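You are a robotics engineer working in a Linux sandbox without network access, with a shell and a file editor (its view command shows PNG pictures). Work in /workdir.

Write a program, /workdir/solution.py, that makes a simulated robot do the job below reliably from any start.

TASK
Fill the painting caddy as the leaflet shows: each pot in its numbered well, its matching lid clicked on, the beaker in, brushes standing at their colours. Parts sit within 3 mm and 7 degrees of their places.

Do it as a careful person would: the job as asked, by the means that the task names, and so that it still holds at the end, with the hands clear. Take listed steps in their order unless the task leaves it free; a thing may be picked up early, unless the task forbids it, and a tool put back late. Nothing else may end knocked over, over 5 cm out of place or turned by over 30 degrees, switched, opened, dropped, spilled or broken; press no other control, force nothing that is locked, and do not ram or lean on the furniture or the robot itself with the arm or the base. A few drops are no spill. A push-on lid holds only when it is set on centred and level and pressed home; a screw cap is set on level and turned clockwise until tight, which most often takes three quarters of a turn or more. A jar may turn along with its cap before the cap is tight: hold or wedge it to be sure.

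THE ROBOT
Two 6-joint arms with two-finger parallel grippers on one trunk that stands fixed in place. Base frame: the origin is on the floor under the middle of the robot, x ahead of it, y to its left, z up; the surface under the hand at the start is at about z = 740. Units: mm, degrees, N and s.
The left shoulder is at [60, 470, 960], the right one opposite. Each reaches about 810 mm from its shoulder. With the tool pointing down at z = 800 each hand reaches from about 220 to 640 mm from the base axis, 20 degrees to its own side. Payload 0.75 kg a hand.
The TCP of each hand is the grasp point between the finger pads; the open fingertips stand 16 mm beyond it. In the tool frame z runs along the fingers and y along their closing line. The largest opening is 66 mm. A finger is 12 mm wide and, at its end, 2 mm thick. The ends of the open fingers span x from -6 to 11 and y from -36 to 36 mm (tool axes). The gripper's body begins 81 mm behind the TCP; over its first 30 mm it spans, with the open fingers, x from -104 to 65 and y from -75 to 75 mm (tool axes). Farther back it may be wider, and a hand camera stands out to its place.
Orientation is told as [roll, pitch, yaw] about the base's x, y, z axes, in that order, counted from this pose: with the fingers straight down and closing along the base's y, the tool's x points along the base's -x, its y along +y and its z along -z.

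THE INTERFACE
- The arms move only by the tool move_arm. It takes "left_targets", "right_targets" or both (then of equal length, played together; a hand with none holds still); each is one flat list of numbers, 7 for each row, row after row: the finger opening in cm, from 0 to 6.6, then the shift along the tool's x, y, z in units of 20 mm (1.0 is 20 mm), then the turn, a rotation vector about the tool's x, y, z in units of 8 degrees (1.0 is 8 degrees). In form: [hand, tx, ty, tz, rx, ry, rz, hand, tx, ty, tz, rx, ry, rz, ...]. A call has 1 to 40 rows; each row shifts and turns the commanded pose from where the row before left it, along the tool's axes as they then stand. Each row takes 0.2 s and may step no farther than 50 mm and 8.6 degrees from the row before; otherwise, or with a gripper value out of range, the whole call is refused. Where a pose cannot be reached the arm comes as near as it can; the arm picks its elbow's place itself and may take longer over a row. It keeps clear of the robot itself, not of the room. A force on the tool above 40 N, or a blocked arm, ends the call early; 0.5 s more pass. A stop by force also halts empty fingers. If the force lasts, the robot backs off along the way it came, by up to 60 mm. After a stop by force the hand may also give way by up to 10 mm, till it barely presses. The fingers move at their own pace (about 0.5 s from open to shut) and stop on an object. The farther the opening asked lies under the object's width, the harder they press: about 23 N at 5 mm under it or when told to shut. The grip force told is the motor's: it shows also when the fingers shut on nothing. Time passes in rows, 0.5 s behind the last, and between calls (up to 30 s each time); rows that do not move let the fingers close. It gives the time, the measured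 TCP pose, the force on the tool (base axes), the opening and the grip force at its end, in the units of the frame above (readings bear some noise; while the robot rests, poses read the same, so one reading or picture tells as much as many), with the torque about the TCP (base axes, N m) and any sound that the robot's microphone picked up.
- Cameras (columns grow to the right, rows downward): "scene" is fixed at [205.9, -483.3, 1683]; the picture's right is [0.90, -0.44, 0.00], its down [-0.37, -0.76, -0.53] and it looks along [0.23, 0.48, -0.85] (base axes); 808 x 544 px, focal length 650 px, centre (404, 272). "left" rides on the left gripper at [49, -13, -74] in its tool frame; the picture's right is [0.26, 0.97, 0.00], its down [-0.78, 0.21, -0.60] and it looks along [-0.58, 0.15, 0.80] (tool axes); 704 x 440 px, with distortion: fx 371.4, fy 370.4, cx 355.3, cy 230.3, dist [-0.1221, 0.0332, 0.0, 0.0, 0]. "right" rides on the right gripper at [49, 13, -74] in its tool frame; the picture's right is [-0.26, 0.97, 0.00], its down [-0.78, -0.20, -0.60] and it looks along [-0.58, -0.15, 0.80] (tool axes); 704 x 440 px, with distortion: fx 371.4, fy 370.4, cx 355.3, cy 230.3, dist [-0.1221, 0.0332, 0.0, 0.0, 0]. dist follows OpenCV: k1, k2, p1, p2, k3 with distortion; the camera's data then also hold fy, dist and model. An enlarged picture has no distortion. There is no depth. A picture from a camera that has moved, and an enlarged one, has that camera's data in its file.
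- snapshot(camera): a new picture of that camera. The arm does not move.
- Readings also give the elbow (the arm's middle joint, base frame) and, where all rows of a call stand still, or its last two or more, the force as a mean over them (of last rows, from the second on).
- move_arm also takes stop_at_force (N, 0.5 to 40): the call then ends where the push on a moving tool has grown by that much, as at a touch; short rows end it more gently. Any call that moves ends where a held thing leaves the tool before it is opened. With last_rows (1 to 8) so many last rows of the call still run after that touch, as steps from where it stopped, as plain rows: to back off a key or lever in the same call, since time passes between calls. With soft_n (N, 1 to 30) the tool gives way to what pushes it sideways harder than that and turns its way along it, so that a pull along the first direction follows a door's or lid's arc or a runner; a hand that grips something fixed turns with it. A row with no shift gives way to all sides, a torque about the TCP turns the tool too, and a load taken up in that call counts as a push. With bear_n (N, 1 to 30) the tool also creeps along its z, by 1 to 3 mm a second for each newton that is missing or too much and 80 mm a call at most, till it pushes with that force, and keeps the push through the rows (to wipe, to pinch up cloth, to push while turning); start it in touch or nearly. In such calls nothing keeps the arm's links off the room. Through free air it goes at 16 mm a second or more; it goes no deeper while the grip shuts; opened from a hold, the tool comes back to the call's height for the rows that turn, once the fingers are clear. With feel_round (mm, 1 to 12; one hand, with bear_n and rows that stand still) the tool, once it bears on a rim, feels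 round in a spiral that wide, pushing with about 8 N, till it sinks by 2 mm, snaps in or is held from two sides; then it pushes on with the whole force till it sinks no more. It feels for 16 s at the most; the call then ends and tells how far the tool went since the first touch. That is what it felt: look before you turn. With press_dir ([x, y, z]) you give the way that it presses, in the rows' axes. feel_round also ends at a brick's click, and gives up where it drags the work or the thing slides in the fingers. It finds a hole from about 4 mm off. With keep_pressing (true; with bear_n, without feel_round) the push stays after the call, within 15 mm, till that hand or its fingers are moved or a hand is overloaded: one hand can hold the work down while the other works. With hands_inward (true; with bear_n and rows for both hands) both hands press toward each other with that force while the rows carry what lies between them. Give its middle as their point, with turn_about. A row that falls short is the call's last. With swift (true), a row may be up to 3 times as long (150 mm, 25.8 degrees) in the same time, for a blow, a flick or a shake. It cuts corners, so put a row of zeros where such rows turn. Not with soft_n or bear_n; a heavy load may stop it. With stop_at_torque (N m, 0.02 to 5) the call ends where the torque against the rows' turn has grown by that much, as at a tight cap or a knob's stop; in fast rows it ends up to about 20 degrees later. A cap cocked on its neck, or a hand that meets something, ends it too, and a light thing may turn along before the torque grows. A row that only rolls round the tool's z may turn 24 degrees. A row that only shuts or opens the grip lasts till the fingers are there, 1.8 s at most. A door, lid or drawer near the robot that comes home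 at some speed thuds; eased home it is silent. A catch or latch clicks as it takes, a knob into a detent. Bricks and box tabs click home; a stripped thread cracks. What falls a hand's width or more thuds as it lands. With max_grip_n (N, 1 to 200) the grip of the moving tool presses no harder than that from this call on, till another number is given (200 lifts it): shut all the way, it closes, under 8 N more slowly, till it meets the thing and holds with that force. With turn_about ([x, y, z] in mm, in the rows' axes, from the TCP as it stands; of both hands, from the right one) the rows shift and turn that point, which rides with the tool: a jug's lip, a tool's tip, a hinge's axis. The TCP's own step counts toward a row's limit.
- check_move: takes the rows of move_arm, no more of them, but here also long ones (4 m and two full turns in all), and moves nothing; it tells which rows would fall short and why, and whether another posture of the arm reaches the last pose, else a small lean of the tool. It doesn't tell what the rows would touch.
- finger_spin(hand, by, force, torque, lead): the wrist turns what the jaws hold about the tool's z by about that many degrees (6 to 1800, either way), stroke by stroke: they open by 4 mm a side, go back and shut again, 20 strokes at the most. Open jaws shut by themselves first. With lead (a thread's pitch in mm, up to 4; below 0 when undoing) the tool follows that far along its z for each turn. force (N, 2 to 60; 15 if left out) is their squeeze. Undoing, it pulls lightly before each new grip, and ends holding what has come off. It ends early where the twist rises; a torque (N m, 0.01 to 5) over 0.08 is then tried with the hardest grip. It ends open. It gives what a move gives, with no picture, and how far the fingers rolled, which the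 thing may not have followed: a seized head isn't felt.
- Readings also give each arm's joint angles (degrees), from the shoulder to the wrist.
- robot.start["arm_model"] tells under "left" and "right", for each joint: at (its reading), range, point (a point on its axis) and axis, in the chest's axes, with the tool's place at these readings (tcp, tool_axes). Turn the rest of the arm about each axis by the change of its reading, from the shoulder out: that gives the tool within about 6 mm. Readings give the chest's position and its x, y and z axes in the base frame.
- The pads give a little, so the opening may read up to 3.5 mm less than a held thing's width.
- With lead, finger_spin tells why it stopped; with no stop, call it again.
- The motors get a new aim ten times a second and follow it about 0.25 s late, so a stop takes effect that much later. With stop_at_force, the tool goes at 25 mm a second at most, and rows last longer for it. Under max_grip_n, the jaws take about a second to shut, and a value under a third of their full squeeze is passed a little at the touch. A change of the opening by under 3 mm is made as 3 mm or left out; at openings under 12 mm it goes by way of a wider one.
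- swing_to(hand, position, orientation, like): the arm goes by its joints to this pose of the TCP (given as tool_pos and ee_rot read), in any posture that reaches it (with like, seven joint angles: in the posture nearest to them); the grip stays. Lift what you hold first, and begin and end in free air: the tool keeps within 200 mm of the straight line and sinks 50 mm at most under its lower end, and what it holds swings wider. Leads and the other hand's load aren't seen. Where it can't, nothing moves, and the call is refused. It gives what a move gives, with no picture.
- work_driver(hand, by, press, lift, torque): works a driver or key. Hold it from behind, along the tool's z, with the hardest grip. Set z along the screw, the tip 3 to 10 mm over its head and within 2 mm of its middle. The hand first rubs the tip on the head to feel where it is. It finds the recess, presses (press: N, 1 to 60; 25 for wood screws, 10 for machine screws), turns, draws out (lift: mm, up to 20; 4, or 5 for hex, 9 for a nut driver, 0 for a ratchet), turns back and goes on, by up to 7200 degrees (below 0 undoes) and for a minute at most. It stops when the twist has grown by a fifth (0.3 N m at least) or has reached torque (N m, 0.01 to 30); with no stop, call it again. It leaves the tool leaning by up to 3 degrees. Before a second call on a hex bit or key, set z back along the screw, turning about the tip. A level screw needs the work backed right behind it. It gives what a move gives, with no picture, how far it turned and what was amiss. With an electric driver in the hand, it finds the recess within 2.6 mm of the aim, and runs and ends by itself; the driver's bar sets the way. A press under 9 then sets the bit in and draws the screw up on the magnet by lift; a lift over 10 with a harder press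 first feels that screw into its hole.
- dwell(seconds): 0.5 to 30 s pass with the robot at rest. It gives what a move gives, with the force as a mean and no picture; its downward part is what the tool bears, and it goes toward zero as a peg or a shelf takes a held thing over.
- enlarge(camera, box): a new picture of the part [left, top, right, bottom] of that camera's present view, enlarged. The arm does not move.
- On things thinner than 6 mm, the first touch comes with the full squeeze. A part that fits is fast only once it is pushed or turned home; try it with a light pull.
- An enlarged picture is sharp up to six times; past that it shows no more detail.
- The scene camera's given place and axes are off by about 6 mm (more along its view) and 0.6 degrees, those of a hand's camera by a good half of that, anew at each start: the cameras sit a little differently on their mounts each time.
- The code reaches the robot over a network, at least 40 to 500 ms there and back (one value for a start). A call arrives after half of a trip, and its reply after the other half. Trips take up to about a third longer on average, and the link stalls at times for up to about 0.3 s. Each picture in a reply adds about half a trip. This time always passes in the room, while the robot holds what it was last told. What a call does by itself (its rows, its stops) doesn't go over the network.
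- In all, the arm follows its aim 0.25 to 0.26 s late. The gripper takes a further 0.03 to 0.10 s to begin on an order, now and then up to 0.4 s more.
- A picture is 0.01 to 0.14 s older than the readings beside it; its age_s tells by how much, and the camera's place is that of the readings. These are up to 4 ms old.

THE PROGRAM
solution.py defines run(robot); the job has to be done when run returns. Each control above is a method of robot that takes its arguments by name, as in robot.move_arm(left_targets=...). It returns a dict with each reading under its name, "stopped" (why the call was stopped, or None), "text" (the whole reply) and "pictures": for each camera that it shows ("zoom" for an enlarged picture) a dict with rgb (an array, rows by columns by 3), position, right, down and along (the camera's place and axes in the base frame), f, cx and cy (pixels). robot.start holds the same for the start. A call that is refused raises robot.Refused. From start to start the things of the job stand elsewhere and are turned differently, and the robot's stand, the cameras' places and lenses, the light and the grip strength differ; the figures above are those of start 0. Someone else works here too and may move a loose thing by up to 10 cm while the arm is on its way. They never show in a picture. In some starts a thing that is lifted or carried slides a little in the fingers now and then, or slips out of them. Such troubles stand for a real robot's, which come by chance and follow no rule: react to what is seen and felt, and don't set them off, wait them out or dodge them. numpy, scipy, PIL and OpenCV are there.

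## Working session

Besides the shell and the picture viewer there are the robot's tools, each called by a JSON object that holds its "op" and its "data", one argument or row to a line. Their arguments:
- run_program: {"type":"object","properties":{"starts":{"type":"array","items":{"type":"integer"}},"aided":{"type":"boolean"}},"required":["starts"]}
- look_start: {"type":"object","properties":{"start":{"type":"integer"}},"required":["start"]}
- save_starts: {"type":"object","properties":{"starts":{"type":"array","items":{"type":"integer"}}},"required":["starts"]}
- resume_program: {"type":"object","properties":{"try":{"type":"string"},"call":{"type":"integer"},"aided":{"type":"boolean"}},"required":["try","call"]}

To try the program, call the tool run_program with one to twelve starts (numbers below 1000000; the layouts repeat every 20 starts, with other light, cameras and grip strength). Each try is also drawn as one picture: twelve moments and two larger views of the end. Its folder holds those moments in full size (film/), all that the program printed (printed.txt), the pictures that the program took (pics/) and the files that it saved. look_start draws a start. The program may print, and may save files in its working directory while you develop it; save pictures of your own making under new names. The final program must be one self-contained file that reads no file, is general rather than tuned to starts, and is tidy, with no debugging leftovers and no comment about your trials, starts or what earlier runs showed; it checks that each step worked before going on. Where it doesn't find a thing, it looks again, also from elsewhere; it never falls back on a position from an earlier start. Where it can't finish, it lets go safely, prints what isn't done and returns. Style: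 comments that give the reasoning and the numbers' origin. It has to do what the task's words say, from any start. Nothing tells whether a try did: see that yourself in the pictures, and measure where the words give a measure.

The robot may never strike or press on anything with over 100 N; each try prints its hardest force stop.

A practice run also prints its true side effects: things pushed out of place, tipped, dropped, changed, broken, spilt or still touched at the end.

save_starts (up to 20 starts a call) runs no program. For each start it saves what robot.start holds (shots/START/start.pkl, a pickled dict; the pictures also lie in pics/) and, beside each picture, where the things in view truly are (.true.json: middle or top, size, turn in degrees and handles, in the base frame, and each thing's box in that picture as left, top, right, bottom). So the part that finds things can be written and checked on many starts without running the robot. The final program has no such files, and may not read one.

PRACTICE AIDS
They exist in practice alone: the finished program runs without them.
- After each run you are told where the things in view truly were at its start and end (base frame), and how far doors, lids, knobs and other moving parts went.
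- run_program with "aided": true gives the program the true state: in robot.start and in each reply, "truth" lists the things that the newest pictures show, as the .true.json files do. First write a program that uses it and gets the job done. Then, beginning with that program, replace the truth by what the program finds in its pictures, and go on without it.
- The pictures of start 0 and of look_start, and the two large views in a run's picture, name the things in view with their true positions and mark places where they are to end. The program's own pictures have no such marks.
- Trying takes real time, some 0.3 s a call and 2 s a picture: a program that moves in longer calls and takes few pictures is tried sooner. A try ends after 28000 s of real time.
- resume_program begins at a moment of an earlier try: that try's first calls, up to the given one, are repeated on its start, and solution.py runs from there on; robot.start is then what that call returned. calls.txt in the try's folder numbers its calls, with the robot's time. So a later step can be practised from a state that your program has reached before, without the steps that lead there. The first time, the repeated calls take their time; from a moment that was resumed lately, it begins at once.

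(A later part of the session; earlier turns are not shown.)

```bash
cd /workdir; cat src/10_geometry.py src/20_arm.py
```

```text
"""Fill the painting caddy: the pots, their lids, the beaker and the brushes, in the leaflet's order.

The arms are soft and their readings are some degrees off, so each hand's camera first calibrates its
arm on the caddy. Things are found and measured by fitting their outlines to the edges in the pictures.
The left hand fills the wells and presses the lids on; the right one passes it what lies too far away,
and stands the brushes up. Each thing is looked at before it is taken, in the fingers, and in its place.
"""
import itertools
import math

import cv2
import numpy as np

cv2.setNumThreads(1)
def log(*a): pass  #D
def mark(*a, **k): pass  #D
def dump(*a): pass  #D

# ---------------------------------------------------------------- geometry
# Lengths are in mm and angles in degrees throughout.

TABLE = 740.0
UP = np.array([0.0, 0.0, 1.0])
DEG = math.pi / 180


def vec(*values):
    return np.array(values, float)


def norm(v):
    return float(np.linalg.norm(v))


def unit(v):
    return v / (np.linalg.norm(v, axis=-1, keepdims=True) + 1e-12)


def cross(a, b):
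    return a[..., [1, 2, 0]] * b[..., [2, 0, 1]] - a[..., [2, 0, 1]] * b[..., [1, 2, 0]]


def turn(v):
    """The rotation matrix of a rotation vector."""
    return cv2.Rodrigues(np.asarray(v, float) * DEG)[0]


def turn_vector(R):
    return cv2.Rodrigues(np.ascontiguousarray(R))[0].ravel() / DEG


def rz(a):
    c, s = math.cos(a * DEG), math.sin(a * DEG)
    return np.array([[c, -s, 0], [s, c, 0], [0, 0, 1]])


def ry(a):
    c, s = math.cos(a * DEG), math.sin(a * DEG)
    return np.array([[c, 0, s], [0, 1, 0], [-s, 0, c]])


def bearing(v):
    return math.degrees(math.atan2(v[1], v[0]))


def angle_between(a, b):
    return math.degrees(math.atan2(norm(cross(a, b)), float(a @ b)))


def aligning(a, b):
    """The shortest turn that takes direction a to direction b."""
    return turn(unit(cross(a, b)) * angle_between(a, b))


def ring(n):
    """n unit vectors round the z axis."""
    a = (np.arange(n) + 0.5) * 2 * math.pi / n
    return np.c_[np.cos(a), np.sin(a), np.zeros(n)]


class Pose:
    """A frame: its origin p and its axes, the columns of R."""

    def __init__(self, p=(0, 0, 0), R=None):
        self.p = np.array(p, float)
        self.R = np.eye(3) if R is None else R

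    def __mul__(self, other):
        return Pose(self.out(other.p), self.R @ other.R)

    def out(self, points):
        return np.asarray(points, float) @ self.R.T + self.p

    def into(self, points):
        return (np.asarray(points, float) - self.p) @ self.R

    def inverse(self):
        return Pose(-self.p @ self.R, self.R.T)

    def nudged(self, x):
        """Shifted by x[:3] and turned about its own origin by x[3:], both along the outer axes."""
        return Pose(self.p + x[:3], turn(x[3:]) @ self.R)

    def minus(self, other):
        return np.r_[self.p - other.p, turn_vector(self.R @ other.R.T)]

    def shifted(self, d):
        return Pose(self.p + d, self.R)

    @property
    def axis(self):
        return self.R[:, 2]


class Trouble(Exception):
    """A step has not worked; the caller may try it afresh."""


class Lost(Trouble):
    """A thorough search has failed, so there is no use in trying again at once."""


class Stall(Trouble):
    """The arm has stopped short of a pose, as it may where its wrist passes through straight."""


# ---------------------------------------------------------------- the arms
# Link lengths and joint ranges are those of robot.start["arm_model"]. Joints are counted as on
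# the right arm: waist, shoulder, elbow, forearm roll, wrist pitch, wrist roll.

UPPER_ARM, FOREARM, HAND = vec(60, 0, 300), 300.0, 199.7
JOINT_LOW = vec(-175, -104, 12, -175, -105, -175)     # under 12 the elbow would bend backward
JOINT_HIGH = vec(175, 70, 178, 175, 126, 175)
FINGERS_DOWN = np.diag([-1.0, 1.0, -1.0])
OPEN = 66.0
STIFFNESS = vec(2, 4.3, 4.8, 1, 1.6, 0.5)             # N m a degree, measured by pressing on things


def camera_mount(sign):
    """The nominal hand camera in the tool frame: columns right, down, along."""
    axes = np.array([[-0.2560 * sign, 0.9667, 0], [-0.7757, -0.2053 * sign, -0.5967],
                     [-0.5769, -0.1528 * sign, 0.8024]]).T
    u, _, v = np.linalg.svd(axes)
    return Pose((48.7, 12.85 * sign, -73.7), u @ v)


def chain(shoulder, q):
    """The tool's pose at joint angles q, each joint's axis, and a point on each axis."""
    waist = rz(q[0])
    forearm = waist @ ry(q[1] + q[2])
    rolled = forearm @ rz(q[3])
    R = rolled @ ry(q[4]) @ rz(q[5])
    elbow = shoulder + waist @ ry(q[1]) @ UPPER_ARM
    wrist = elbow + FOREARM * forearm[:, 2]
    axes = np.array([UP, waist[:, 1], waist[:, 1], forearm[:, 2], rolled[:, 1], R[:, 2]])
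    return Pose(wrist + HAND * R[:, 2], R), axes, np.array([shoulder, shoulder, elbow, wrist, wrist, wrist])


def jacobian(point, axes, pivots):
    """Shift of a point (rows 0-2) and turn (rows 3-5) for one degree of each joint."""
    return np.vstack([cross(axes, point - pivots).T * DEG, axes.T])


class Arm:
    """One arm. Its methods deal in true joint angles and poses: readings plus calibrated offsets."""

    def __init__(self, robot, side):
        self.robot, self.side = robot, side
        self.sign = 1 if side == "right" else -1
        self.shoulder = vec(60, -470 * self.sign, 960)
        self.offsets = np.zeros(6)
        self.mount = camera_mount(self.sign)
        self.casts = []                     # its camera's colour cast in each picture
        self.opening = OPEN
        self.slip = np.zeros(6)             # the way each joint last moved
        self.band_gain = np.ones(6)
        self.clicked = False
        self.held = None                    # the thing in the fingers
        self.hold = None                    # its pose in the tool frame
        self.read(robot.start)
        self.command = self.q_read - self.droop(self.q_read)[0]

    def read(self, reply):
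        """Joint angles are told to 0.1 degree only, a millimetre at the hand: the pose refines them."""
        told = np.array(reply[self.side + "_joint angles"], float)[[0, 1, 3, 4, 5, 6]]
        told[[0, 3, 5]] *= self.sign
        roll, pitch, yaw = reply[self.side + "_ee_rot"]
        pose = Pose(reply[self.side + "_tool_pos"], rz(yaw) @ ry(pitch) @ turn((roll, 0, 0)) @ FINGERS_DOWN)
        tool, axes, pivots = chain(self.shoulder, told)
        J = jacobian(tool.p, axes, pivots)
        self.q_read = told + np.linalg.solve(J.T @ J + np.eye(6), J.T @ pose.minus(tool))
        self.width = reply[self.side + "_grip_width"]
        self.force = np.array(reply.get(self.side + "_mean force", reply[self.side + "_wrist_force"]), float)  #D

    @property
    def q(self):
        return self.q_read + self.offsets

    def tool(self, q=None):
        return chain(self.shoulder, self.q if q is None else q)[0]

    def eye(self, q=None):
        return self.tool(q) * self.mount

    def has_dropped(self):
        return self.held is not None and self.width < 2 * self.held.shape.radius - 7

    # ---- postures

    def joints(self, pose):
        """Joint angles for a pose of the tool, the elbow up; None if it is out of reach."""
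        d = pose.out((0, 0, -HAND)) - self.shoulder
        out, span, upper = norm(d[:2]), norm(d), norm(UPPER_ARM)
        if out < 60 or not 100 < span < upper + FOREARM:
            return None
        line = math.degrees(math.atan2(out, d[2]))
        upper_angle = line - math.degrees(math.acos((span ** 2 + upper ** 2 - FOREARM ** 2) / (2 * span * upper)))
        fore_angle = line + math.degrees(math.acos((span ** 2 + FOREARM ** 2 - upper ** 2) / (2 * span * FOREARM)))
        shoulder = upper_angle - math.degrees(math.atan2(UPPER_ARM[0], UPPER_ARM[2]))
        wrist = (rz(bearing(d)) @ ry(fore_angle)).T @ pose.R
        roll = (bearing(wrist[:, 2]) + 90) % 180 - 90
        wrist = rz(-roll) @ wrist
        return vec(bearing(d), shoulder, fore_angle - shoulder, roll,
                   bearing(wrist[[2, 0], 2]), bearing(wrist[1, [1, 0]]))

    def posture(self, point, lean, grip=(0, 0, 0), swing=0.0, roll=0.0):
        """Joint angles that put the tool's point `grip` at `point`. The tool leans away from the shoulder
        by `lean`, is turned about the vertical by `swing` and about its own axis by `roll`."""
        R = ry(180 - lean) @ rz(roll)
        d = point - self.shoulder
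        aside = math.degrees(math.asin(np.clip((R @ grip)[1] / norm(d[:2]), -1, 1)))
        R = rz(bearing(d) - aside + swing) @ R
        return self.joints(Pose(point - R @ grip, R))

    def raised(self, q, height):
        """Posture q lifted to about that height by the shoulder alone, which is always within reach;
        the wrist keeps the tool's lean."""
        tool = self.tool(q)
        if tool.p[2] >= height:
            return q
        wrist = tool.out((0, 0, -HAND)) - self.shoulder
        high = min(wrist[2] + height - tool.p[2], 0.8 * norm(wrist))
        lifted = rz(bearing(wrist)) @ vec(math.sqrt(norm(wrist) ** 2 - high ** 2), 0, high)
        return self.solve(q, tool.shifted(lifted - wrist), free=0.1)

    def solve(self, q, goal, grip=(0, 0, 0), free=1.0):
        """Joint angles near q that put the point `grip` where it is with the tool at `goal`, and turn
        the tool as there. With a small `free` the turn about the vertical matters little, as for round
        things; that spares the forearm wide swings where the wrist is nearly straight."""
        q, target = q.copy(), goal.out(grip)
        weight = vec(1, 1, 1, 2, 2, 2 * free)
        roll = q[3]
        for _ in range(25):
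            tool, axes, pivots = chain(self.shoulder, q)
            point = tool.out(grip)
            J = jacobian(point, axes, pivots) * weight[:, None]
            error = np.r_[target - point, turn_vector(goal.R @ tool.R.T)] * weight
            H, g = J.T @ J + 1e-3 * np.eye(6), J.T @ error
            H[3, 3] += 0.01
            g[3] += 0.01 * (roll - q[3])
            step = np.linalg.solve(H, g)
            q += step * min(1.0, 12 / (abs(step).max() + 1e-9))
            if abs(step).max() < 0.005:
                break
        return q

    def spare(self, q):
        """How many degrees posture q stays inside the joints' ranges."""
        if q is None:
            return -99.0
        told = q - self.offsets
        bend = min(q[2], told[2]) - JOINT_LOW[2]        # near the straight elbow a degree gives little reach
        return float(min((told - JOINT_LOW).min(), (JOINT_HIGH - told).min(), bend / 3))

    def line(self, q, shift, grip=(0, 0, 0), step=6.0):
        """Postures along a straight shift of the tool from posture q, the end included."""
        start, n = self.tool(q), max(1, math.ceil(norm(shift) / step))
        path = []
        for i in range(1, n + 1):
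            q = self.solve(q, start.shifted(np.asarray(shift, float) * i / n), grip, free=0.3)
            path.append(q)
        return path

    def sweep(self, q0, q1, step=40.0):
        """Postures from q0 to q1, joint by joint, easing in and out so that a load is not jolted."""
        tools = [self.tool(q0 + (q1 - q0) * t) for t in np.linspace(0, 1, 5)]
        moves = np.array([b.minus(a) for a, b in zip(tools, tools[1:])])
        rows = 4 * max(np.linalg.norm(moves[:, :3], axis=1).max() / step,
                       np.linalg.norm(moves[:, 3:], axis=1).max() / 7.5)
        n = math.ceil(rows) + (2 if rows > 1 else 0)
        pace = np.minimum(1, np.minimum(np.arange(1, n + 1), np.arange(n, 0, -1)) / 3)
        return [q0 + (q1 - q0) * t for t in np.cumsum(pace) / pace.sum()] if n else [q1]

    # ---- driving soft joints

    def droop(self, q):
        """How far each joint sags beyond its command, and half the width of its friction band.
        Both were measured in slow to-and-fro moves; they grow with the links' level reach."""
        upper = norm(UPPER_ARM) * math.sin((q[1] + 11.3) * DEG)
        fore = FOREARM * math.sin((q[1] + q[2]) * DEG)
        tool, axes, _ = chain(self.shoulder, q)
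        hand = HAND * axes @ cross(UP, tool.axis)
        sag = vec(0, 0.0033 * upper + 0.0018 * fore, 0.0017 * fore, 0, 0, 0)
        sag += vec(0, 0.0009, 0.0005, 0.003, 0.002, 0) * hand
        band = vec(0.27, 0.27, 0.27, 0.17, 0.15, 0.2) + 0.42 * abs(sag)
        return sag, band * self.band_gain

    def lead(self, q, force, grip):
        """What to add to the commands at posture q for the point `grip` to push with `force`."""
        tool, axes, pivots = chain(self.shoulder, q)
        return jacobian(tool.out(grip), axes, pivots)[:3].T @ force / DEG / 1000 / STIFFNESS

    def follow(self, path, opening=None, touching=False, lead=0.0):
        """Pass through the postures, a row each. A joint trails its command by its friction band,
        so the command leads by as much in the way the joint is going. `lead` adds to every command."""
        if self.has_dropped():
            raise Trouble(f"the {self.held} has slipped out")
        if opening is not None:
            self.opening = opening
        start, last, commands = self.q_read, self.q_read, []
        for q in path:
            q = q - self.offsets
            sag, band = self.droop(q)
            moving = abs(q - last) > 0.025
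            self.slip = np.where(moving, np.sign(q - last), self.slip)
            last = np.where(moving, q, last)
            commands.append(q - sag + band * self.slip + lead)
        self.send(commands + commands[-1:])
        if not touching:
            self.learn(start, self.slip)

    def learn(self, start, slip):
        """Rows are relative, so the command is known only by reckoning. A joint that has just slid lies
        at the edge of its friction band, which tells where its command really is."""
        sag, band = self.droop(self.q_read)
        slid = (self.q_read - start) * slip > 0.08
        miss = self.q_read - sag + band * slip - self.command
        outside = np.sign(miss) * np.maximum(0, abs(self.q_read - sag - self.command) - band - 0.1)
        self.command = self.command + np.where(slid, 0.5 * miss, 0.7 * outside)
        self.band_gain = np.clip(self.band_gain - 0.08 * slid * np.clip(miss * slip / band, -1, 1), 0.5, 1.6)

    def send(self, commands):
        """Play joint commands as rows within the limits of 50 mm and 8.6 degrees. Once the elbow or the
        wrist has been nearly straight, the hand can be 25 mm from where it is read until the next call;
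        so the rows after that go in a call of their own."""
        rows, q, cut = [], self.command, 0
        pose = chain(self.shoulder, q)[0]
        for goal in commands:
            goal = np.clip(goal, JOINT_LOW + 0.3, JOINT_HIGH - 0.3)
            move = chain(self.shoulder, goal)[0].minus(pose)
            n = max(1, math.ceil(max(norm(move[:3]) / 45, norm(move[3:]) / 8)))
            for i in range(1, n + 1):
                there = chain(self.shoulder, q + (goal - q) * i / n)[0]
                rows.append([self.opening / 10, *(pose.into(there.p) / 20), *(turn_vector(pose.R.T @ there.R) / 8)])
                pose = there
            if q[2] < 28 or abs(q[4]) < 12:
                cut = len(rows)
            q = goal
        self.command = q
        cut = min(cut, len(rows) - 1)
        for part in rows[:cut], rows[cut:]:
            for i in range(0, len(part), 40):
                self.play(part[i:i + 40])

    def play(self, rows):
        reply = self.robot.move_arm(**{self.side + "_targets": [float(value) for row in rows for value in row]})
        self.read(reply)
        self.clicked |= any(sound in str(reply.get("heard")) for sound in ("snap", "click"))
        if reply.get("heard") or reply["stopped"] or "reach" in reply["text"]: log("HEARD", reply.get("heard"), "STOP", reply["stopped"], [l for l in reply["text"].splitlines() if "reach" in l])  #D
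        if reply["stopped"] or "out of reach" in reply["text"]:
            # The robot has set its command back to about where the arm stands.
            self.command = self.q_read - self.droop(self.q_read)[0]
            self.slip = np.zeros(6)
            raise Trouble(reply["stopped"]) if reply["stopped"] else Stall("the arm has stopped short")

    def shift(self, by, grip=(0, 0, 0), step=12.0, **how):
        self.follow(self.line(self.q, by, grip, step), **how)

    def relax(self):
        """Take all push out of the commands, so that the hand does not jump when it lets go."""
        self.send([self.q_read - self.droop(self.q_read)[0]])

    def set_fingers(self, opening):
        """A row that only works the grip lasts till the fingers are there."""
        self.opening = opening
        self.send([self.command])

    def settle(self, q, grip=(0, 0, 0), within=0.7, tries=6, weight=(1, 1, 1)):
        """Trim the point `grip` to where posture q has it."""
        goal = self.tool(q)
        for _ in range(tries):
            tool, axes, pivots = chain(self.shoulder, self.q)
            error = goal.out(grip) - tool.out(grip)
            tilt = turn_vector(goal.R @ tool.R.T)
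            if norm(error * weight) < within and norm(tilt[:2]) < 1.2:
                return
            if norm(tilt[:2]) > 1.0 or norm(error) > 6:
                step = self.solve(self.q, goal, grip, free=0.1) - self.q
            else:
                # The wrist's small joints move in jerks; the three large ones do the fine work.
                J = jacobian(tool.out(grip), axes, pivots)[:3, :3]
                step = np.r_[np.linalg.solve(J.T @ J + 0.3 * np.eye(3), J.T @ error), 0, 0, 0]
            self.creep(step)

    def creep(self, step):
        """A small step: a joint going on its way needs just that step, one turning back crosses its band."""
        start = self.q_read
        sag, band = self.droop(start)
        way = np.where(abs(step) > 0.025, np.sign(step), 0)
        ahead = (self.command + sag - start) * way
        lead = np.where(way == self.slip, np.clip(ahead, band - 0.1, band + 0.3), band - 0.05)
        command = np.where(way != 0, start + step - sag + lead * way, self.command)
        self.slip = np.where(way != 0, way, self.slip)
        self.send([command])
        self.learn(start, way)
```

```bash
cd /workdir; cat src/80_job.py
```

```text
# ---------------------------------------------------------------- handling things

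# How high over a thing's foot the fingertips take it: a lid just clear of the table, a pot by the part
# that stays above its well, the beaker near its rim, a brush by its thick part and high enough for the
# hand to clear the beaker.
GRIP_HEIGHT = {LID: 3.0, POT: 20.5, BEAKER: 52.0, BRUSH: 88.0}
# Degrees that the joints must have left in the caddy; to press a lid on, the commands lead by about 4.
SPARE = {POT: 2.0, BEAKER: 2.0, LID: 5.0, BRUSH: 2.0}
# Level distances from the shoulder up to which the left arm fills a well with its hand leaning about
# 40 degrees at most, and the right arm a brush hole with 60.
EASY_REACH = {POT: 705.0, LID: 705.0, BEAKER: 712.0, BRUSH: 755.0}
LEANS = range(12, 56, 2)
SWINGS = (0, 15, -15, 30, -30, 45, -45, 65, -65, 90, -90)
# A thing beyond reach can be taken short of its middle: leaning far, the fingertips' upper corners lie 6 mm
# ahead of the lower ones, and 6 mm more put the contact at 20 degrees, where the pads still hold.
SHORTS = (0, 6, 12)
WRIST_BEND = 10.0       # with the wrist straighter than this, turning aside would swing the forearm round


def fingertip(lean, short=0):
    """The point of the tool that should be on an upright thing's axis. The fingers touch with their tips,
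    and a leaning one with its lower corner; that may stay `short` of the axis."""
    return vec(3.9 + 3.8 * np.clip(lean / 30, -1, 1), 0, 16) + short * ry(lean - 90)[:, 2]


def pinch(lean, depth):
    """The point between the fingers that lies `depth` above the lower corner of their 10 mm wide tips."""
    return vec(3.9, 0, 16 - (depth - 4.9 * abs(math.sin(lean * DEG))) / math.cos(lean * DEG))


def shakiness(q):
    """The arm's aim wavers by about half a millimetre. This is the factor by which the elbow, straight at
    11.3 degrees, answers to that; with the other joints stuck in their friction it reaches the hand."""
    return 1 / math.sin((q[2] - 11.3) / 2 * DEG)


def opening_for(shape):
    return min(OPEN, 2 * shape.radius + (14 if shape is BRUSH else 18))


def pivoted(pose, tool, R):
    """The pose of a held thing after it has turned by R about the fingertips."""
    pivot = tool.out((4, 0, 12))
    return Pose(pivot + R @ (pose.p - pivot), R @ pose.R)


def on_table(point):
    return vec(point[0], point[1], TABLE)


class Grip:
    """A way to take a thing: the posture there, the point between the fingers, and the posture at its goal."""

    def __init__(self, arm, here, point, there):
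        self.arm, self.here, self.point, self.there = arm, here, point, there


class Handler(Cell):

    # ---- choosing a grip

    def leeway(self, arm, q, shape, room):
        """How clear of other things the open hand stays on its last 40 mm to posture q."""
        points, tool = hand_points(arm, opening_for(shape)), arm.tool(q)
        gap = room.gap(np.vstack([tool.out(points - (0, 0, back)) for back in (0, 12, 25, 40)]), table=False)
        return min(gap, tool.out(points[48:])[:, 2].min() - TABLE)

    def approach(self, arm, shape, foot, lean, point, room, spare):
        """The posture in which the hand is round an upright thing at `foot`, turned to be clear of the rest."""
        best = (2.0, None)
        for swing in SWINGS:
            q = arm.posture(foot + GRIP_HEIGHT[shape] * UP, lean, point, swing)
            if arm.spare(q) < spare or (swing and abs(q[4]) < WRIST_BEND):
                continue
            gap = self.leeway(arm, q, shape, room)
            if gap > (4 if shape is BRUSH else 7):
                return q
            if gap > best[0]:
                best = (gap, q)
        return best[1]

    def plan(self, arm, thing, foot, spare=1.5, short=0):
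        """The best grip by which the arm can both take a round thing and stand it at `foot`, or None. The
        thing stays upright only if the hand leans alike at both. More lean bends the elbow and so steadies
        the hand, but brings its body near the table; at a reach of 700 mm this balance gives 40 degrees."""
        room = self.room([thing] + [pot for pot in self.pots if pot.placed and pot.colour == thing.colour])
        best = (math.inf, None)
        for lean in LEANS:
            if (lean / 30) ** 2 + 1.5 > best[0]:
                break
            point = fingertip(lean, short)
            there = self.approach(arm, thing.shape, foot, lean, point, room, spare)
            here = None if there is None else self.approach(arm, thing.shape, thing.pose.p, lean, point, room, 0.7)
            if here is not None:
                cost = (lean / 30) ** 2 + max(shakiness(there), 0.7 * shakiness(here))
                if cost < best[0]:
                    best = (cost, Grip(arm, here, point, there))
        return best[1]

    def free_spots(self, thing, near, keep_off=()):
        """Spots on the table with room for a round thing and the fingers, the nearest first."""
        room = self.room([thing])
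        room.boxes += keep_off
        spots = [vec(x, y, TABLE) for x in range(320, 660, 20) for y in range(-300, 561, 20)]
        spots.sort(key=lambda spot: norm(spot - near))
        return (spot for spot in spots if room.gap(spot + body_points(thing.shape), table=False) > 24)

    def can_take(self, thing, without=(), shorts=SHORTS):
        """Whether an arm could get its fingers round a round thing if those others were not there."""
        room = self.room([thing, *without])
        return any(self.approach(arm, thing.shape, thing.pose.p, lean, fingertip(lean, short), room, 0.7) is not None
                   for short in shorts for arm in self.arms for lean in LEANS)

    def plan_relay(self, thing, keep_off=()):
        """A grip, how short it is, and a free spot that bring a round thing within easy reach of the left
        arm; or None."""
        near = vec(400, np.clip(thing.pose.p[1], 0, 500), TABLE)
        for short in SHORTS:
            spots = (spot for spot in self.free_spots(thing, near, keep_off)
                     if norm(spot - thing.pose.p) > 30 and 290 < norm((spot - self.left.shoulder)[:2]) < 620)
            for spot in itertools.islice(spots, 25 if self.can_take(thing, shorts=[short]) else 0):
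                for arm in sorted(self.arms, key=lambda arm: norm(arm.shoulder - thing.pose.p)):
                    grip = self.plan(arm, thing, spot, short=short)
                    if grip:
                        return grip, short, spot
        return None

    # ---- taking and putting down

    def hover(self, thing, grip):
        """Look at a round thing from just behind the grip; tell whether it is still about there."""
        arm, was = grip.arm, thing.pose
        tool = arm.tool(grip.here)
        # From this far back along the fingers the camera sees the whole of it.
        back = tool.shifted(-(52 + 0.5 * thing.shape.height) * tool.axis)
        self.travel(arm, arm.solve(grip.here, back, free=0.3), opening_for(thing.shape))
        view = self.look(arm)
        fit = thing.shape.search(view, was, (4, 4, 1, 0.2, 0.2, 0.01))
        log("  hover", fit.agree, fit.visible, fit.pose.p - was.p, colour_of(view, thing.shape, fit.pose))  #D
        if fit.share > 0.65 and colour_of(view, thing.shape, fit.pose) in (thing.colour, None):
            thing.pose, thing.seen_from = fit.pose, norm(view.pose.p - was.p)
            return True
        thing.pose = None
        self.find(thing, was.p)
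        return False

    def find(self, thing, near=None):
        """Look for a thing round where it was, then on the caddy, then all over the table."""
        if near is not None:
            arm = min(self.arms, key=lambda arm: norm(arm.shoulder - near))
            for distance, lean in ((330, 0), (400, 20)):
                if not thing.pose:
                    self.notice(self.look_at(arm, on_table(near), distance, lean), self.loose(), on_table(near), 220)
        if not thing.pose and thing.shape is not BRUSH:
            self.find_on_caddy(thing)
        if not thing.pose:
            self.survey([thing])
        if not thing.pose:
            raise Lost(f"the {thing} is not to be seen")

    def find_on_caddy(self, thing):
        """A thing that has fallen may stand in a well or on the plate, a lid also on a pot or another lid."""
        levels = (PLATE[2] - WELL_DEPTH, PLATE[2]) + ((45.5, 55) if thing.shape is LID else ())
        fits = []
        for x in (-80, 0, 80):
            centre = self.caddy.out((x, 0, 0))
            view = self.look_at(self.left, centre + 40 * UP, 240, 15)
            for level in levels:
                fits += [fit for colour, fit in spot_round(view, thing.shape, centre + level * UP, 100)
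                         if colour == thing.colour and (abs(self.caddy.into(fit.pose.p)[:2]) < PLATE[:2]).all()]
        if fits:
            log("  on caddy", [(f.agree, f.visible, self.caddy.into(f.pose.p)) for f in fits])  #D
            thing.pose = max(fits, key=lambda f: f.agree * f.share).pose

    def close_in(self, arm, q, point, depth):
        """Bring the open fingers to where they have `depth` left to go down, along their own length."""
        goal = arm.tool(q)
        before = goal.shifted(depth / goal.axis[2] * goal.axis + 4 * UP)
        arm.follow(arm.sweep(arm.q, arm.solve(q, before, point, free=0.3), 16))

    def reach_to(self, thing, grip):
        """Put the open fingers round the thing. A last look, while they are still above it, makes sure
        that neither comes down on it."""
        arm, shape = grip.arm, thing.shape
        for _ in range(3):
            self.close_in(arm, grip.here, grip.point, 14 if shape is BRUSH else shape.height - GRIP_HEIGHT[shape] + 3)
            fit = shape.search(self.look(arm), thing.pose, (2, 2, 1, 0.3, 0.3, 0.3))
            log("  close", fit.agree, fit.visible, fit.pose.minus(thing.pose))  #D
            if fit.share < 0.55:
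                break
            aside = (fit.pose.p - thing.pose.p) * (1, 1, 0)
            if norm(aside) < 2:
                return arm.follow(arm.sweep(arm.q, grip.here, 8), touching=True)
            thing.pose = thing.pose.shifted(aside)
            grip.here = arm.solve(grip.here, arm.tool(grip.here).shifted(aside), grip.point, free=0.3)
        raise Trouble(f"the {thing} is no longer before the fingers")

    def shut_on(self, arm, q, point, width):
        """Trim the hand to posture q and shut the fingers on something of that width."""
        for within in (1.3, 2.0, 2.0, 2.0):
            arm.settle(q, point, within, tries=3)
            arm.relax()         # with a straight elbow even this can move the hand
            miss = arm.tool(q).out(point) - arm.tool().out(point)
            if norm(miss) < within + 1.5:
                break
        else:
            raise Trouble("the fingers do not get to their place")
        arm.set_fingers(0)
        log("  shut", miss, arm.width)  #D
        if abs(arm.width - (width - 1.5)) > 3.5:        # the pads give by up to 3.5 mm
            raise Trouble("the fingers have not closed on what they should")

    def take(self, thing, grip):
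        """With the open fingers round the thing, shut them and lift it."""
        arm = grip.arm
        self.shut_on(arm, grip.here, grip.point, 2 * thing.shape.radius)
        # The fingers have pushed it to their middle and square to them.
        hold = arm.tool().inverse() * thing.pose
        along = hold.into(grip.point)[2]
        R = aligning(hold.axis, hold.axis * (1, 0, 1)) @ hold.R
        arm.held, arm.hold = thing, Pose(hold.out((0, 0, along)) * (1, 0, 1) - along * R[:, 2], R)
        arm.clicked = False
        arm.shift(20 * UP, grip.point, 6)

    def see_hold(self, arm, view):
        """Measure how the thing lies in the fingers, for it may have slid. A wide search can take one edge
        for its neighbour, so what it finds has to be clearly better than the near match."""
        thing, tool = arm.held, arm.tool()
        expected, best = tool * arm.hold, None
        slides = [(down, tip, 2.5) for tip in (0, 8, -8, 16, -16) for down in (3, 6, 0, 10, -3)]
        for down, tip, off in [(0, 0, 1.2), (0, 0, 2.5)] + slides:
            start = pivoted(expected, tool, turn(tip * tool.R[:, 1])).shifted(-down * UP)
            fit = thing.shape.fit([view], start, (3, 3, 3, 3, 3, 0.01), off)
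            if not best or fit.agree > best.agree * (1.2 if down or tip else 1) + 2:
                best = fit
            if best.share > 0.8:
                break
        log("  hold", best.agree, best.visible, down, tip, best.pose.minus(expected), arm.width)  #D
        if best.share < 0.55:
            raise Trouble(f"the {thing} is not in the fingers as it should be")
        arm.hold = tool.inverse() * best.pose
        view.hide(best.pose.out(body_points(thing.shape)), margin=6)

    def upright_at(self, arm, q, foot):
        """The posture near q in which the held thing stands upright with its foot at `foot`."""
        tool = arm.tool(q)
        R = aligning((tool * arm.hold).axis, UP) @ tool.R
        q = arm.solve(q, Pose(foot - R @ arm.hold.p, R), arm.hold.p, free=0.05)
        if arm.spare(q) < 0 or norm(arm.tool(q).out(arm.hold.p) - foot) > 0.5:
            raise Trouble(f"the {arm.held} cannot be brought there as it is held")
        return q

    def push_down(self, arm, q, force, point=None):
        """Go to posture q, where the held thing should rest, and push it down. Gives how far it is above there."""
        start, point = arm.q, arm.hold.p if point is None else point
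        n = max(1, math.ceil(norm(arm.tool(q).p - arm.tool().p) / 3))
        arm.follow([start + (q - start) * (i + 1) / n for i in range(n)], touching=True,
                   lead=arm.lead(q, -force * UP, point))
        miss = arm.tool().out(point) - arm.tool(q).out(point)
        log("  pushed", force, miss, arm.force, arm.width, arm.clicked)  #D
        return miss[2]

    def let_go(self, arm, more=13.0):
        thing = arm.held
        arm.relax()
        thing.pose, thing.seen_from = arm.tool() * arm.hold, math.inf
        arm.set_fingers(min(OPEN, arm.width + more))
        arm.held = None

    def draw_back(self, arm):
        arm.shift(4 * UP - 55 * arm.tool().axis, step=14)

    def set_down(self, arm, q, spot):
        """Stand the held thing on the table."""
        thing = arm.held
        self.travel(arm, self.upright_at(arm, q, spot + 18 * UP), step=32)
        self.see_hold(arm, self.look(arm))
        arm.follow(arm.sweep(arm.q, self.upright_at(arm, q, spot + 4 * UP), 8))
        self.push_down(arm, self.upright_at(arm, q, spot), 1.5)
        self.let_go(arm)
        thing.pose = Pose(on_table(thing.pose.p))
        self.draw_back(arm)

    def relay(self, thing, keep_off=()):
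        """Move a round thing to a free spot."""
        for _ in range(5):
            way = self.plan_relay(thing, keep_off)
            if not way:
                self.make_room(thing, keep_off)
                continue
            grip, short, spot = way
            log("relay", thing, grip.arm.side, spot, short)  #D
            grip = self.plan(grip.arm, thing, spot, short=short) if self.hover(thing, grip) else None
            if grip:
                self.reach_to(thing, grip)
                self.take(thing, grip)
                return self.set_down(grip.arm, grip.there, spot)
        raise Trouble(f"the {thing} cannot be moved")

    def make_room(self, thing, keep_off):
        """Move away a neighbour that hems a thing in: one that would set it free, else the nearest."""
        def distance(other):
            return norm(other.pose.p - thing.pose.p)

        if not self.can_take(thing, self.loose()):
            raise Lost(f"the {thing} is out of reach")
        keep_off = [*keep_off, (thing.pose, vec(-70, -70, 0), vec(70, 70, 70))]
        near = [other for other in self.loose()
                if other is not thing and other.shape is not BRUSH and other.pose and distance(other) < 160]
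        for other in sorted(near, key=lambda other: (not self.can_take(thing, [other]), distance(other))):
            if self.plan_relay(other, keep_off):
                log("make room for", thing, other)  #D
                return self.relay(other, keep_off)
        raise Lost(f"the {thing} is hemmed in")

    def fetch_round(self, thing):
        """Get a round thing into the left hand, leaning as its place requires."""
        seen = False
        for _ in range(7):
            left, right = (norm((thing.pose.p - arm.shoulder)[:2]) for arm in self.arms)
            far = left > max(right, EASY_REACH[thing.shape])
            grip = None if far else self.plan(self.left, thing, self.caddy.out(thing.place), SPARE[thing.shape])
            if not grip:
                self.relay(thing)
                seen = False
            elif seen:
                log("fetch", thing, grip.here, grip.there)  #D
                self.reach_to(thing, grip)
                self.take(thing, grip)
                return grip
            else:
                seen = self.hover(thing, grip)
        raise Trouble(f"the {thing} does not stay where it is seen")

    # ---- brushes
    # A brush is taken lying and stood bristles up, so the hand leans 90 degrees more at the hole than where
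    # it takes it. To reach the hole it must take it leaning back, which it can only near the shoulder.

    def over_brush(self, pose, lean, point):
        """The posture with `point` on a lying brush; a positive lean points the fingers toward the bristles."""
        R = rz(bearing(pose.axis)) @ ry(180 - lean)
        return self.right.joints(Pose(pose.out((0, 0, GRIP_HEIGHT[BRUSH])) - R @ point, R))

    def suits_brush(self, q, room):
        """Whether the hand can come to posture q from 45 mm back along its fingers."""
        arm = self.right
        if arm.spare(q) < 2 or abs(q[4]) < WRIST_BEND:
            return False
        tool = arm.tool(q)
        return arm.spare(arm.joints(tool.shifted(-45 * tool.axis))) > 2 and self.leeway(arm, q, BRUSH, room) > 3

    def plan_brush(self, brush, pose, room):
        """A grip on the brush lying at `pose` with which it can be stood in its hole, or None."""
        arm = self.right
        depth = min(7.5, pose.p[2] - TABLE - 1.7)       # the fingertips stay off the table, or the rack's floor
        for lean in (-30, -35, -25, -40, -20, -15):
            point = pinch(lean, depth)
            here = self.over_brush(pose, lean, point)
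            if self.suits_brush(here, room):
                there = self.approach(arm, BRUSH, self.caddy.out(brush.place), 90 + lean, point, room, SPARE[BRUSH])
                if there is not None:
                    return Grip(arm, here, point, there)
        return None

    def free_beds(self, brush):
        """Poses on a free part of the table from which the brush can be taken for its hole."""
        room, below = self.room([brush]), on_table(self.right.shoulder) + BRUSH.radius * UP
        for out, direction in itertools.product((410, 370, 450), (20, 35, 5, 50, -5)):
            pose = lying(below + (out - GRIP_HEIGHT[BRUSH]) * rz(direction)[:, 0], direction)
            if (pose.p[0] > 310 and room.gap(pose.out(body_points(BRUSH)), table=False) > 30
                    and self.plan_brush(brush, pose, room)):
                yield pose

    def plan_brush_relay(self, brush, room):
        """A grip that takes the brush from where it lies to one of those poses: as upright as is steady."""
        for pose in self.free_beds(brush):
            ways = []
            for lean in range(-40, 51, 5):
                point = pinch(lean, BRUSH.radius - 1.7)
                here, there = (self.over_brush(at, lean, point) for at in (brush.pose, pose))
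                if self.suits_brush(here, room) and self.suits_brush(there, room):
                    # From a wrist that is bent backward, tipping the hand would pass through the straight one.
                    cost = ((lean + 5) / 30) ** 2 + shakiness(here) + (there[4] < 0)
                    ways.append((cost, Grip(self.right, here, point, there)))
            if ways:
                return min(ways, key=lambda way: way[0])[1]
        raise Trouble(f"the {brush} is out of reach or hemmed in")

    def see_brush(self, brush):
        """Find the lying brush afresh in a close picture that shows the whole of it."""
        brushes = [brush] + [other for other in self.brushes if other is not brush and not other.placed]
        for distance in (200, 240, 280, 220, 260):
            middle, height = brush.pose.out((0, 0, 70)), brush.lies_at
            view = self.look_at(self.right, middle, distance, -10)
            brush.seen_from = math.inf
            if brush in self.notice(view, brushes, on_table(middle), 130):
                if norm(brush.pose.out((0, 0, 70)) - middle) < 25 and brush.lies_at == height:
                    return
            elif distance == 280:
                brush.pose = None
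                self.find(brush, middle)

    def hover_brush(self, brush, grip):
        """Look at the brush from just behind the grip; tell whether it is still there."""
        arm, tool = self.right, self.right.tool(grip.here)
        self.travel(arm, arm.solve(grip.here, tool.shifted(-45 * tool.axis)), opening_for(BRUSH))
        fit = BRUSH.search(self.look(arm), brush.pose, (3, 3, 1, 0.5, 0.5, 1.5))
        log("  hover", fit.agree, fit.visible, fit.pose.minus(brush.pose))  #D
        if fit.share > 0.7:
            brush.pose = fit.pose
        return fit.share > 0.7

    def lay_down(self, q):
        """Lay the held brush on the table near posture q. It would roll, so the fingers stay round it."""
        arm, brush = self.right, self.right.held

        def level(height):
            tool, middle = arm.tool(q), arm.hold.out((0, 0, 78))        # the middle of its thick part
            axis = (tool * arm.hold).axis
            R = aligning(axis, axis * (1, 1, 0)) @ tool.R
            goal = on_table(tool.out(middle)) + (BRUSH.radius + height) * UP
            return arm.solve(q, Pose(goal - R @ middle, R), middle, free=0.3)

        self.travel(arm, level(20), step=32)
        self.see_hold(arm, self.look(arm))
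        arm.follow(arm.sweep(arm.q, level(4), 8))
        self.push_down(arm, level(0), 1, arm.hold.out((0, 0, 78)))
        self.let_go(arm, 10)
        brush.lies_at = BRUSH.radius
        brush.pose = lying(on_table(brush.pose.p) + BRUSH.radius * UP, bearing(brush.pose.axis))

    def tip_back(self, brush, q):
        """Tip the open hand to posture q about the lying brush, the fingertips a little off the table."""
        arm, path = self.right, []
        first, last = (90 - angle_between(arm.tool(at).axis, brush.pose.axis) for at in (arm.q, q))
        for t in np.linspace(0, 1, 2 + int(abs(last - first) / 4)):
            lean = first + (last - first) * t
            point = pinch(lean, BRUSH.radius - 1.7)
            goal = arm.tool(self.over_brush(brush.pose.shifted(2 * UP), lean, point))
            path.append(arm.solve(arm.q + (q - arm.q) * t, goal, point, free=0.05))
        arm.follow(path, touching=True)

    def fetch_brush(self, brush):
        """Get a brush into the right hand, leaning as its hole requires."""
        room = self.room([brush], rack=False)

        def any_grip():
            direct = self.plan_brush(brush, brush.pose, room)
            return direct or self.plan_brush_relay(brush, room), bool(direct)

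        for _ in range(4):
            self.see_brush(brush)
            if self.hover_brush(brush, any_grip()[0]):
                break
        else:
            raise Trouble(f"the {brush} does not stay where it is seen")
        grip, direct = any_grip()
        log("fetch", brush, direct, grip.here, grip.there)  #D
        self.reach_to(brush, grip)
        self.take(brush, grip)
        if not direct:
            self.lay_down(grip.there)
            grip = self.plan_brush(brush, brush.pose, room)
            if not grip:
                raise Trouble(f"the {brush} has not come to lie as planned")
            self.tip_back(brush, grip.here)
            self.take(brush, grip)
        return grip
```

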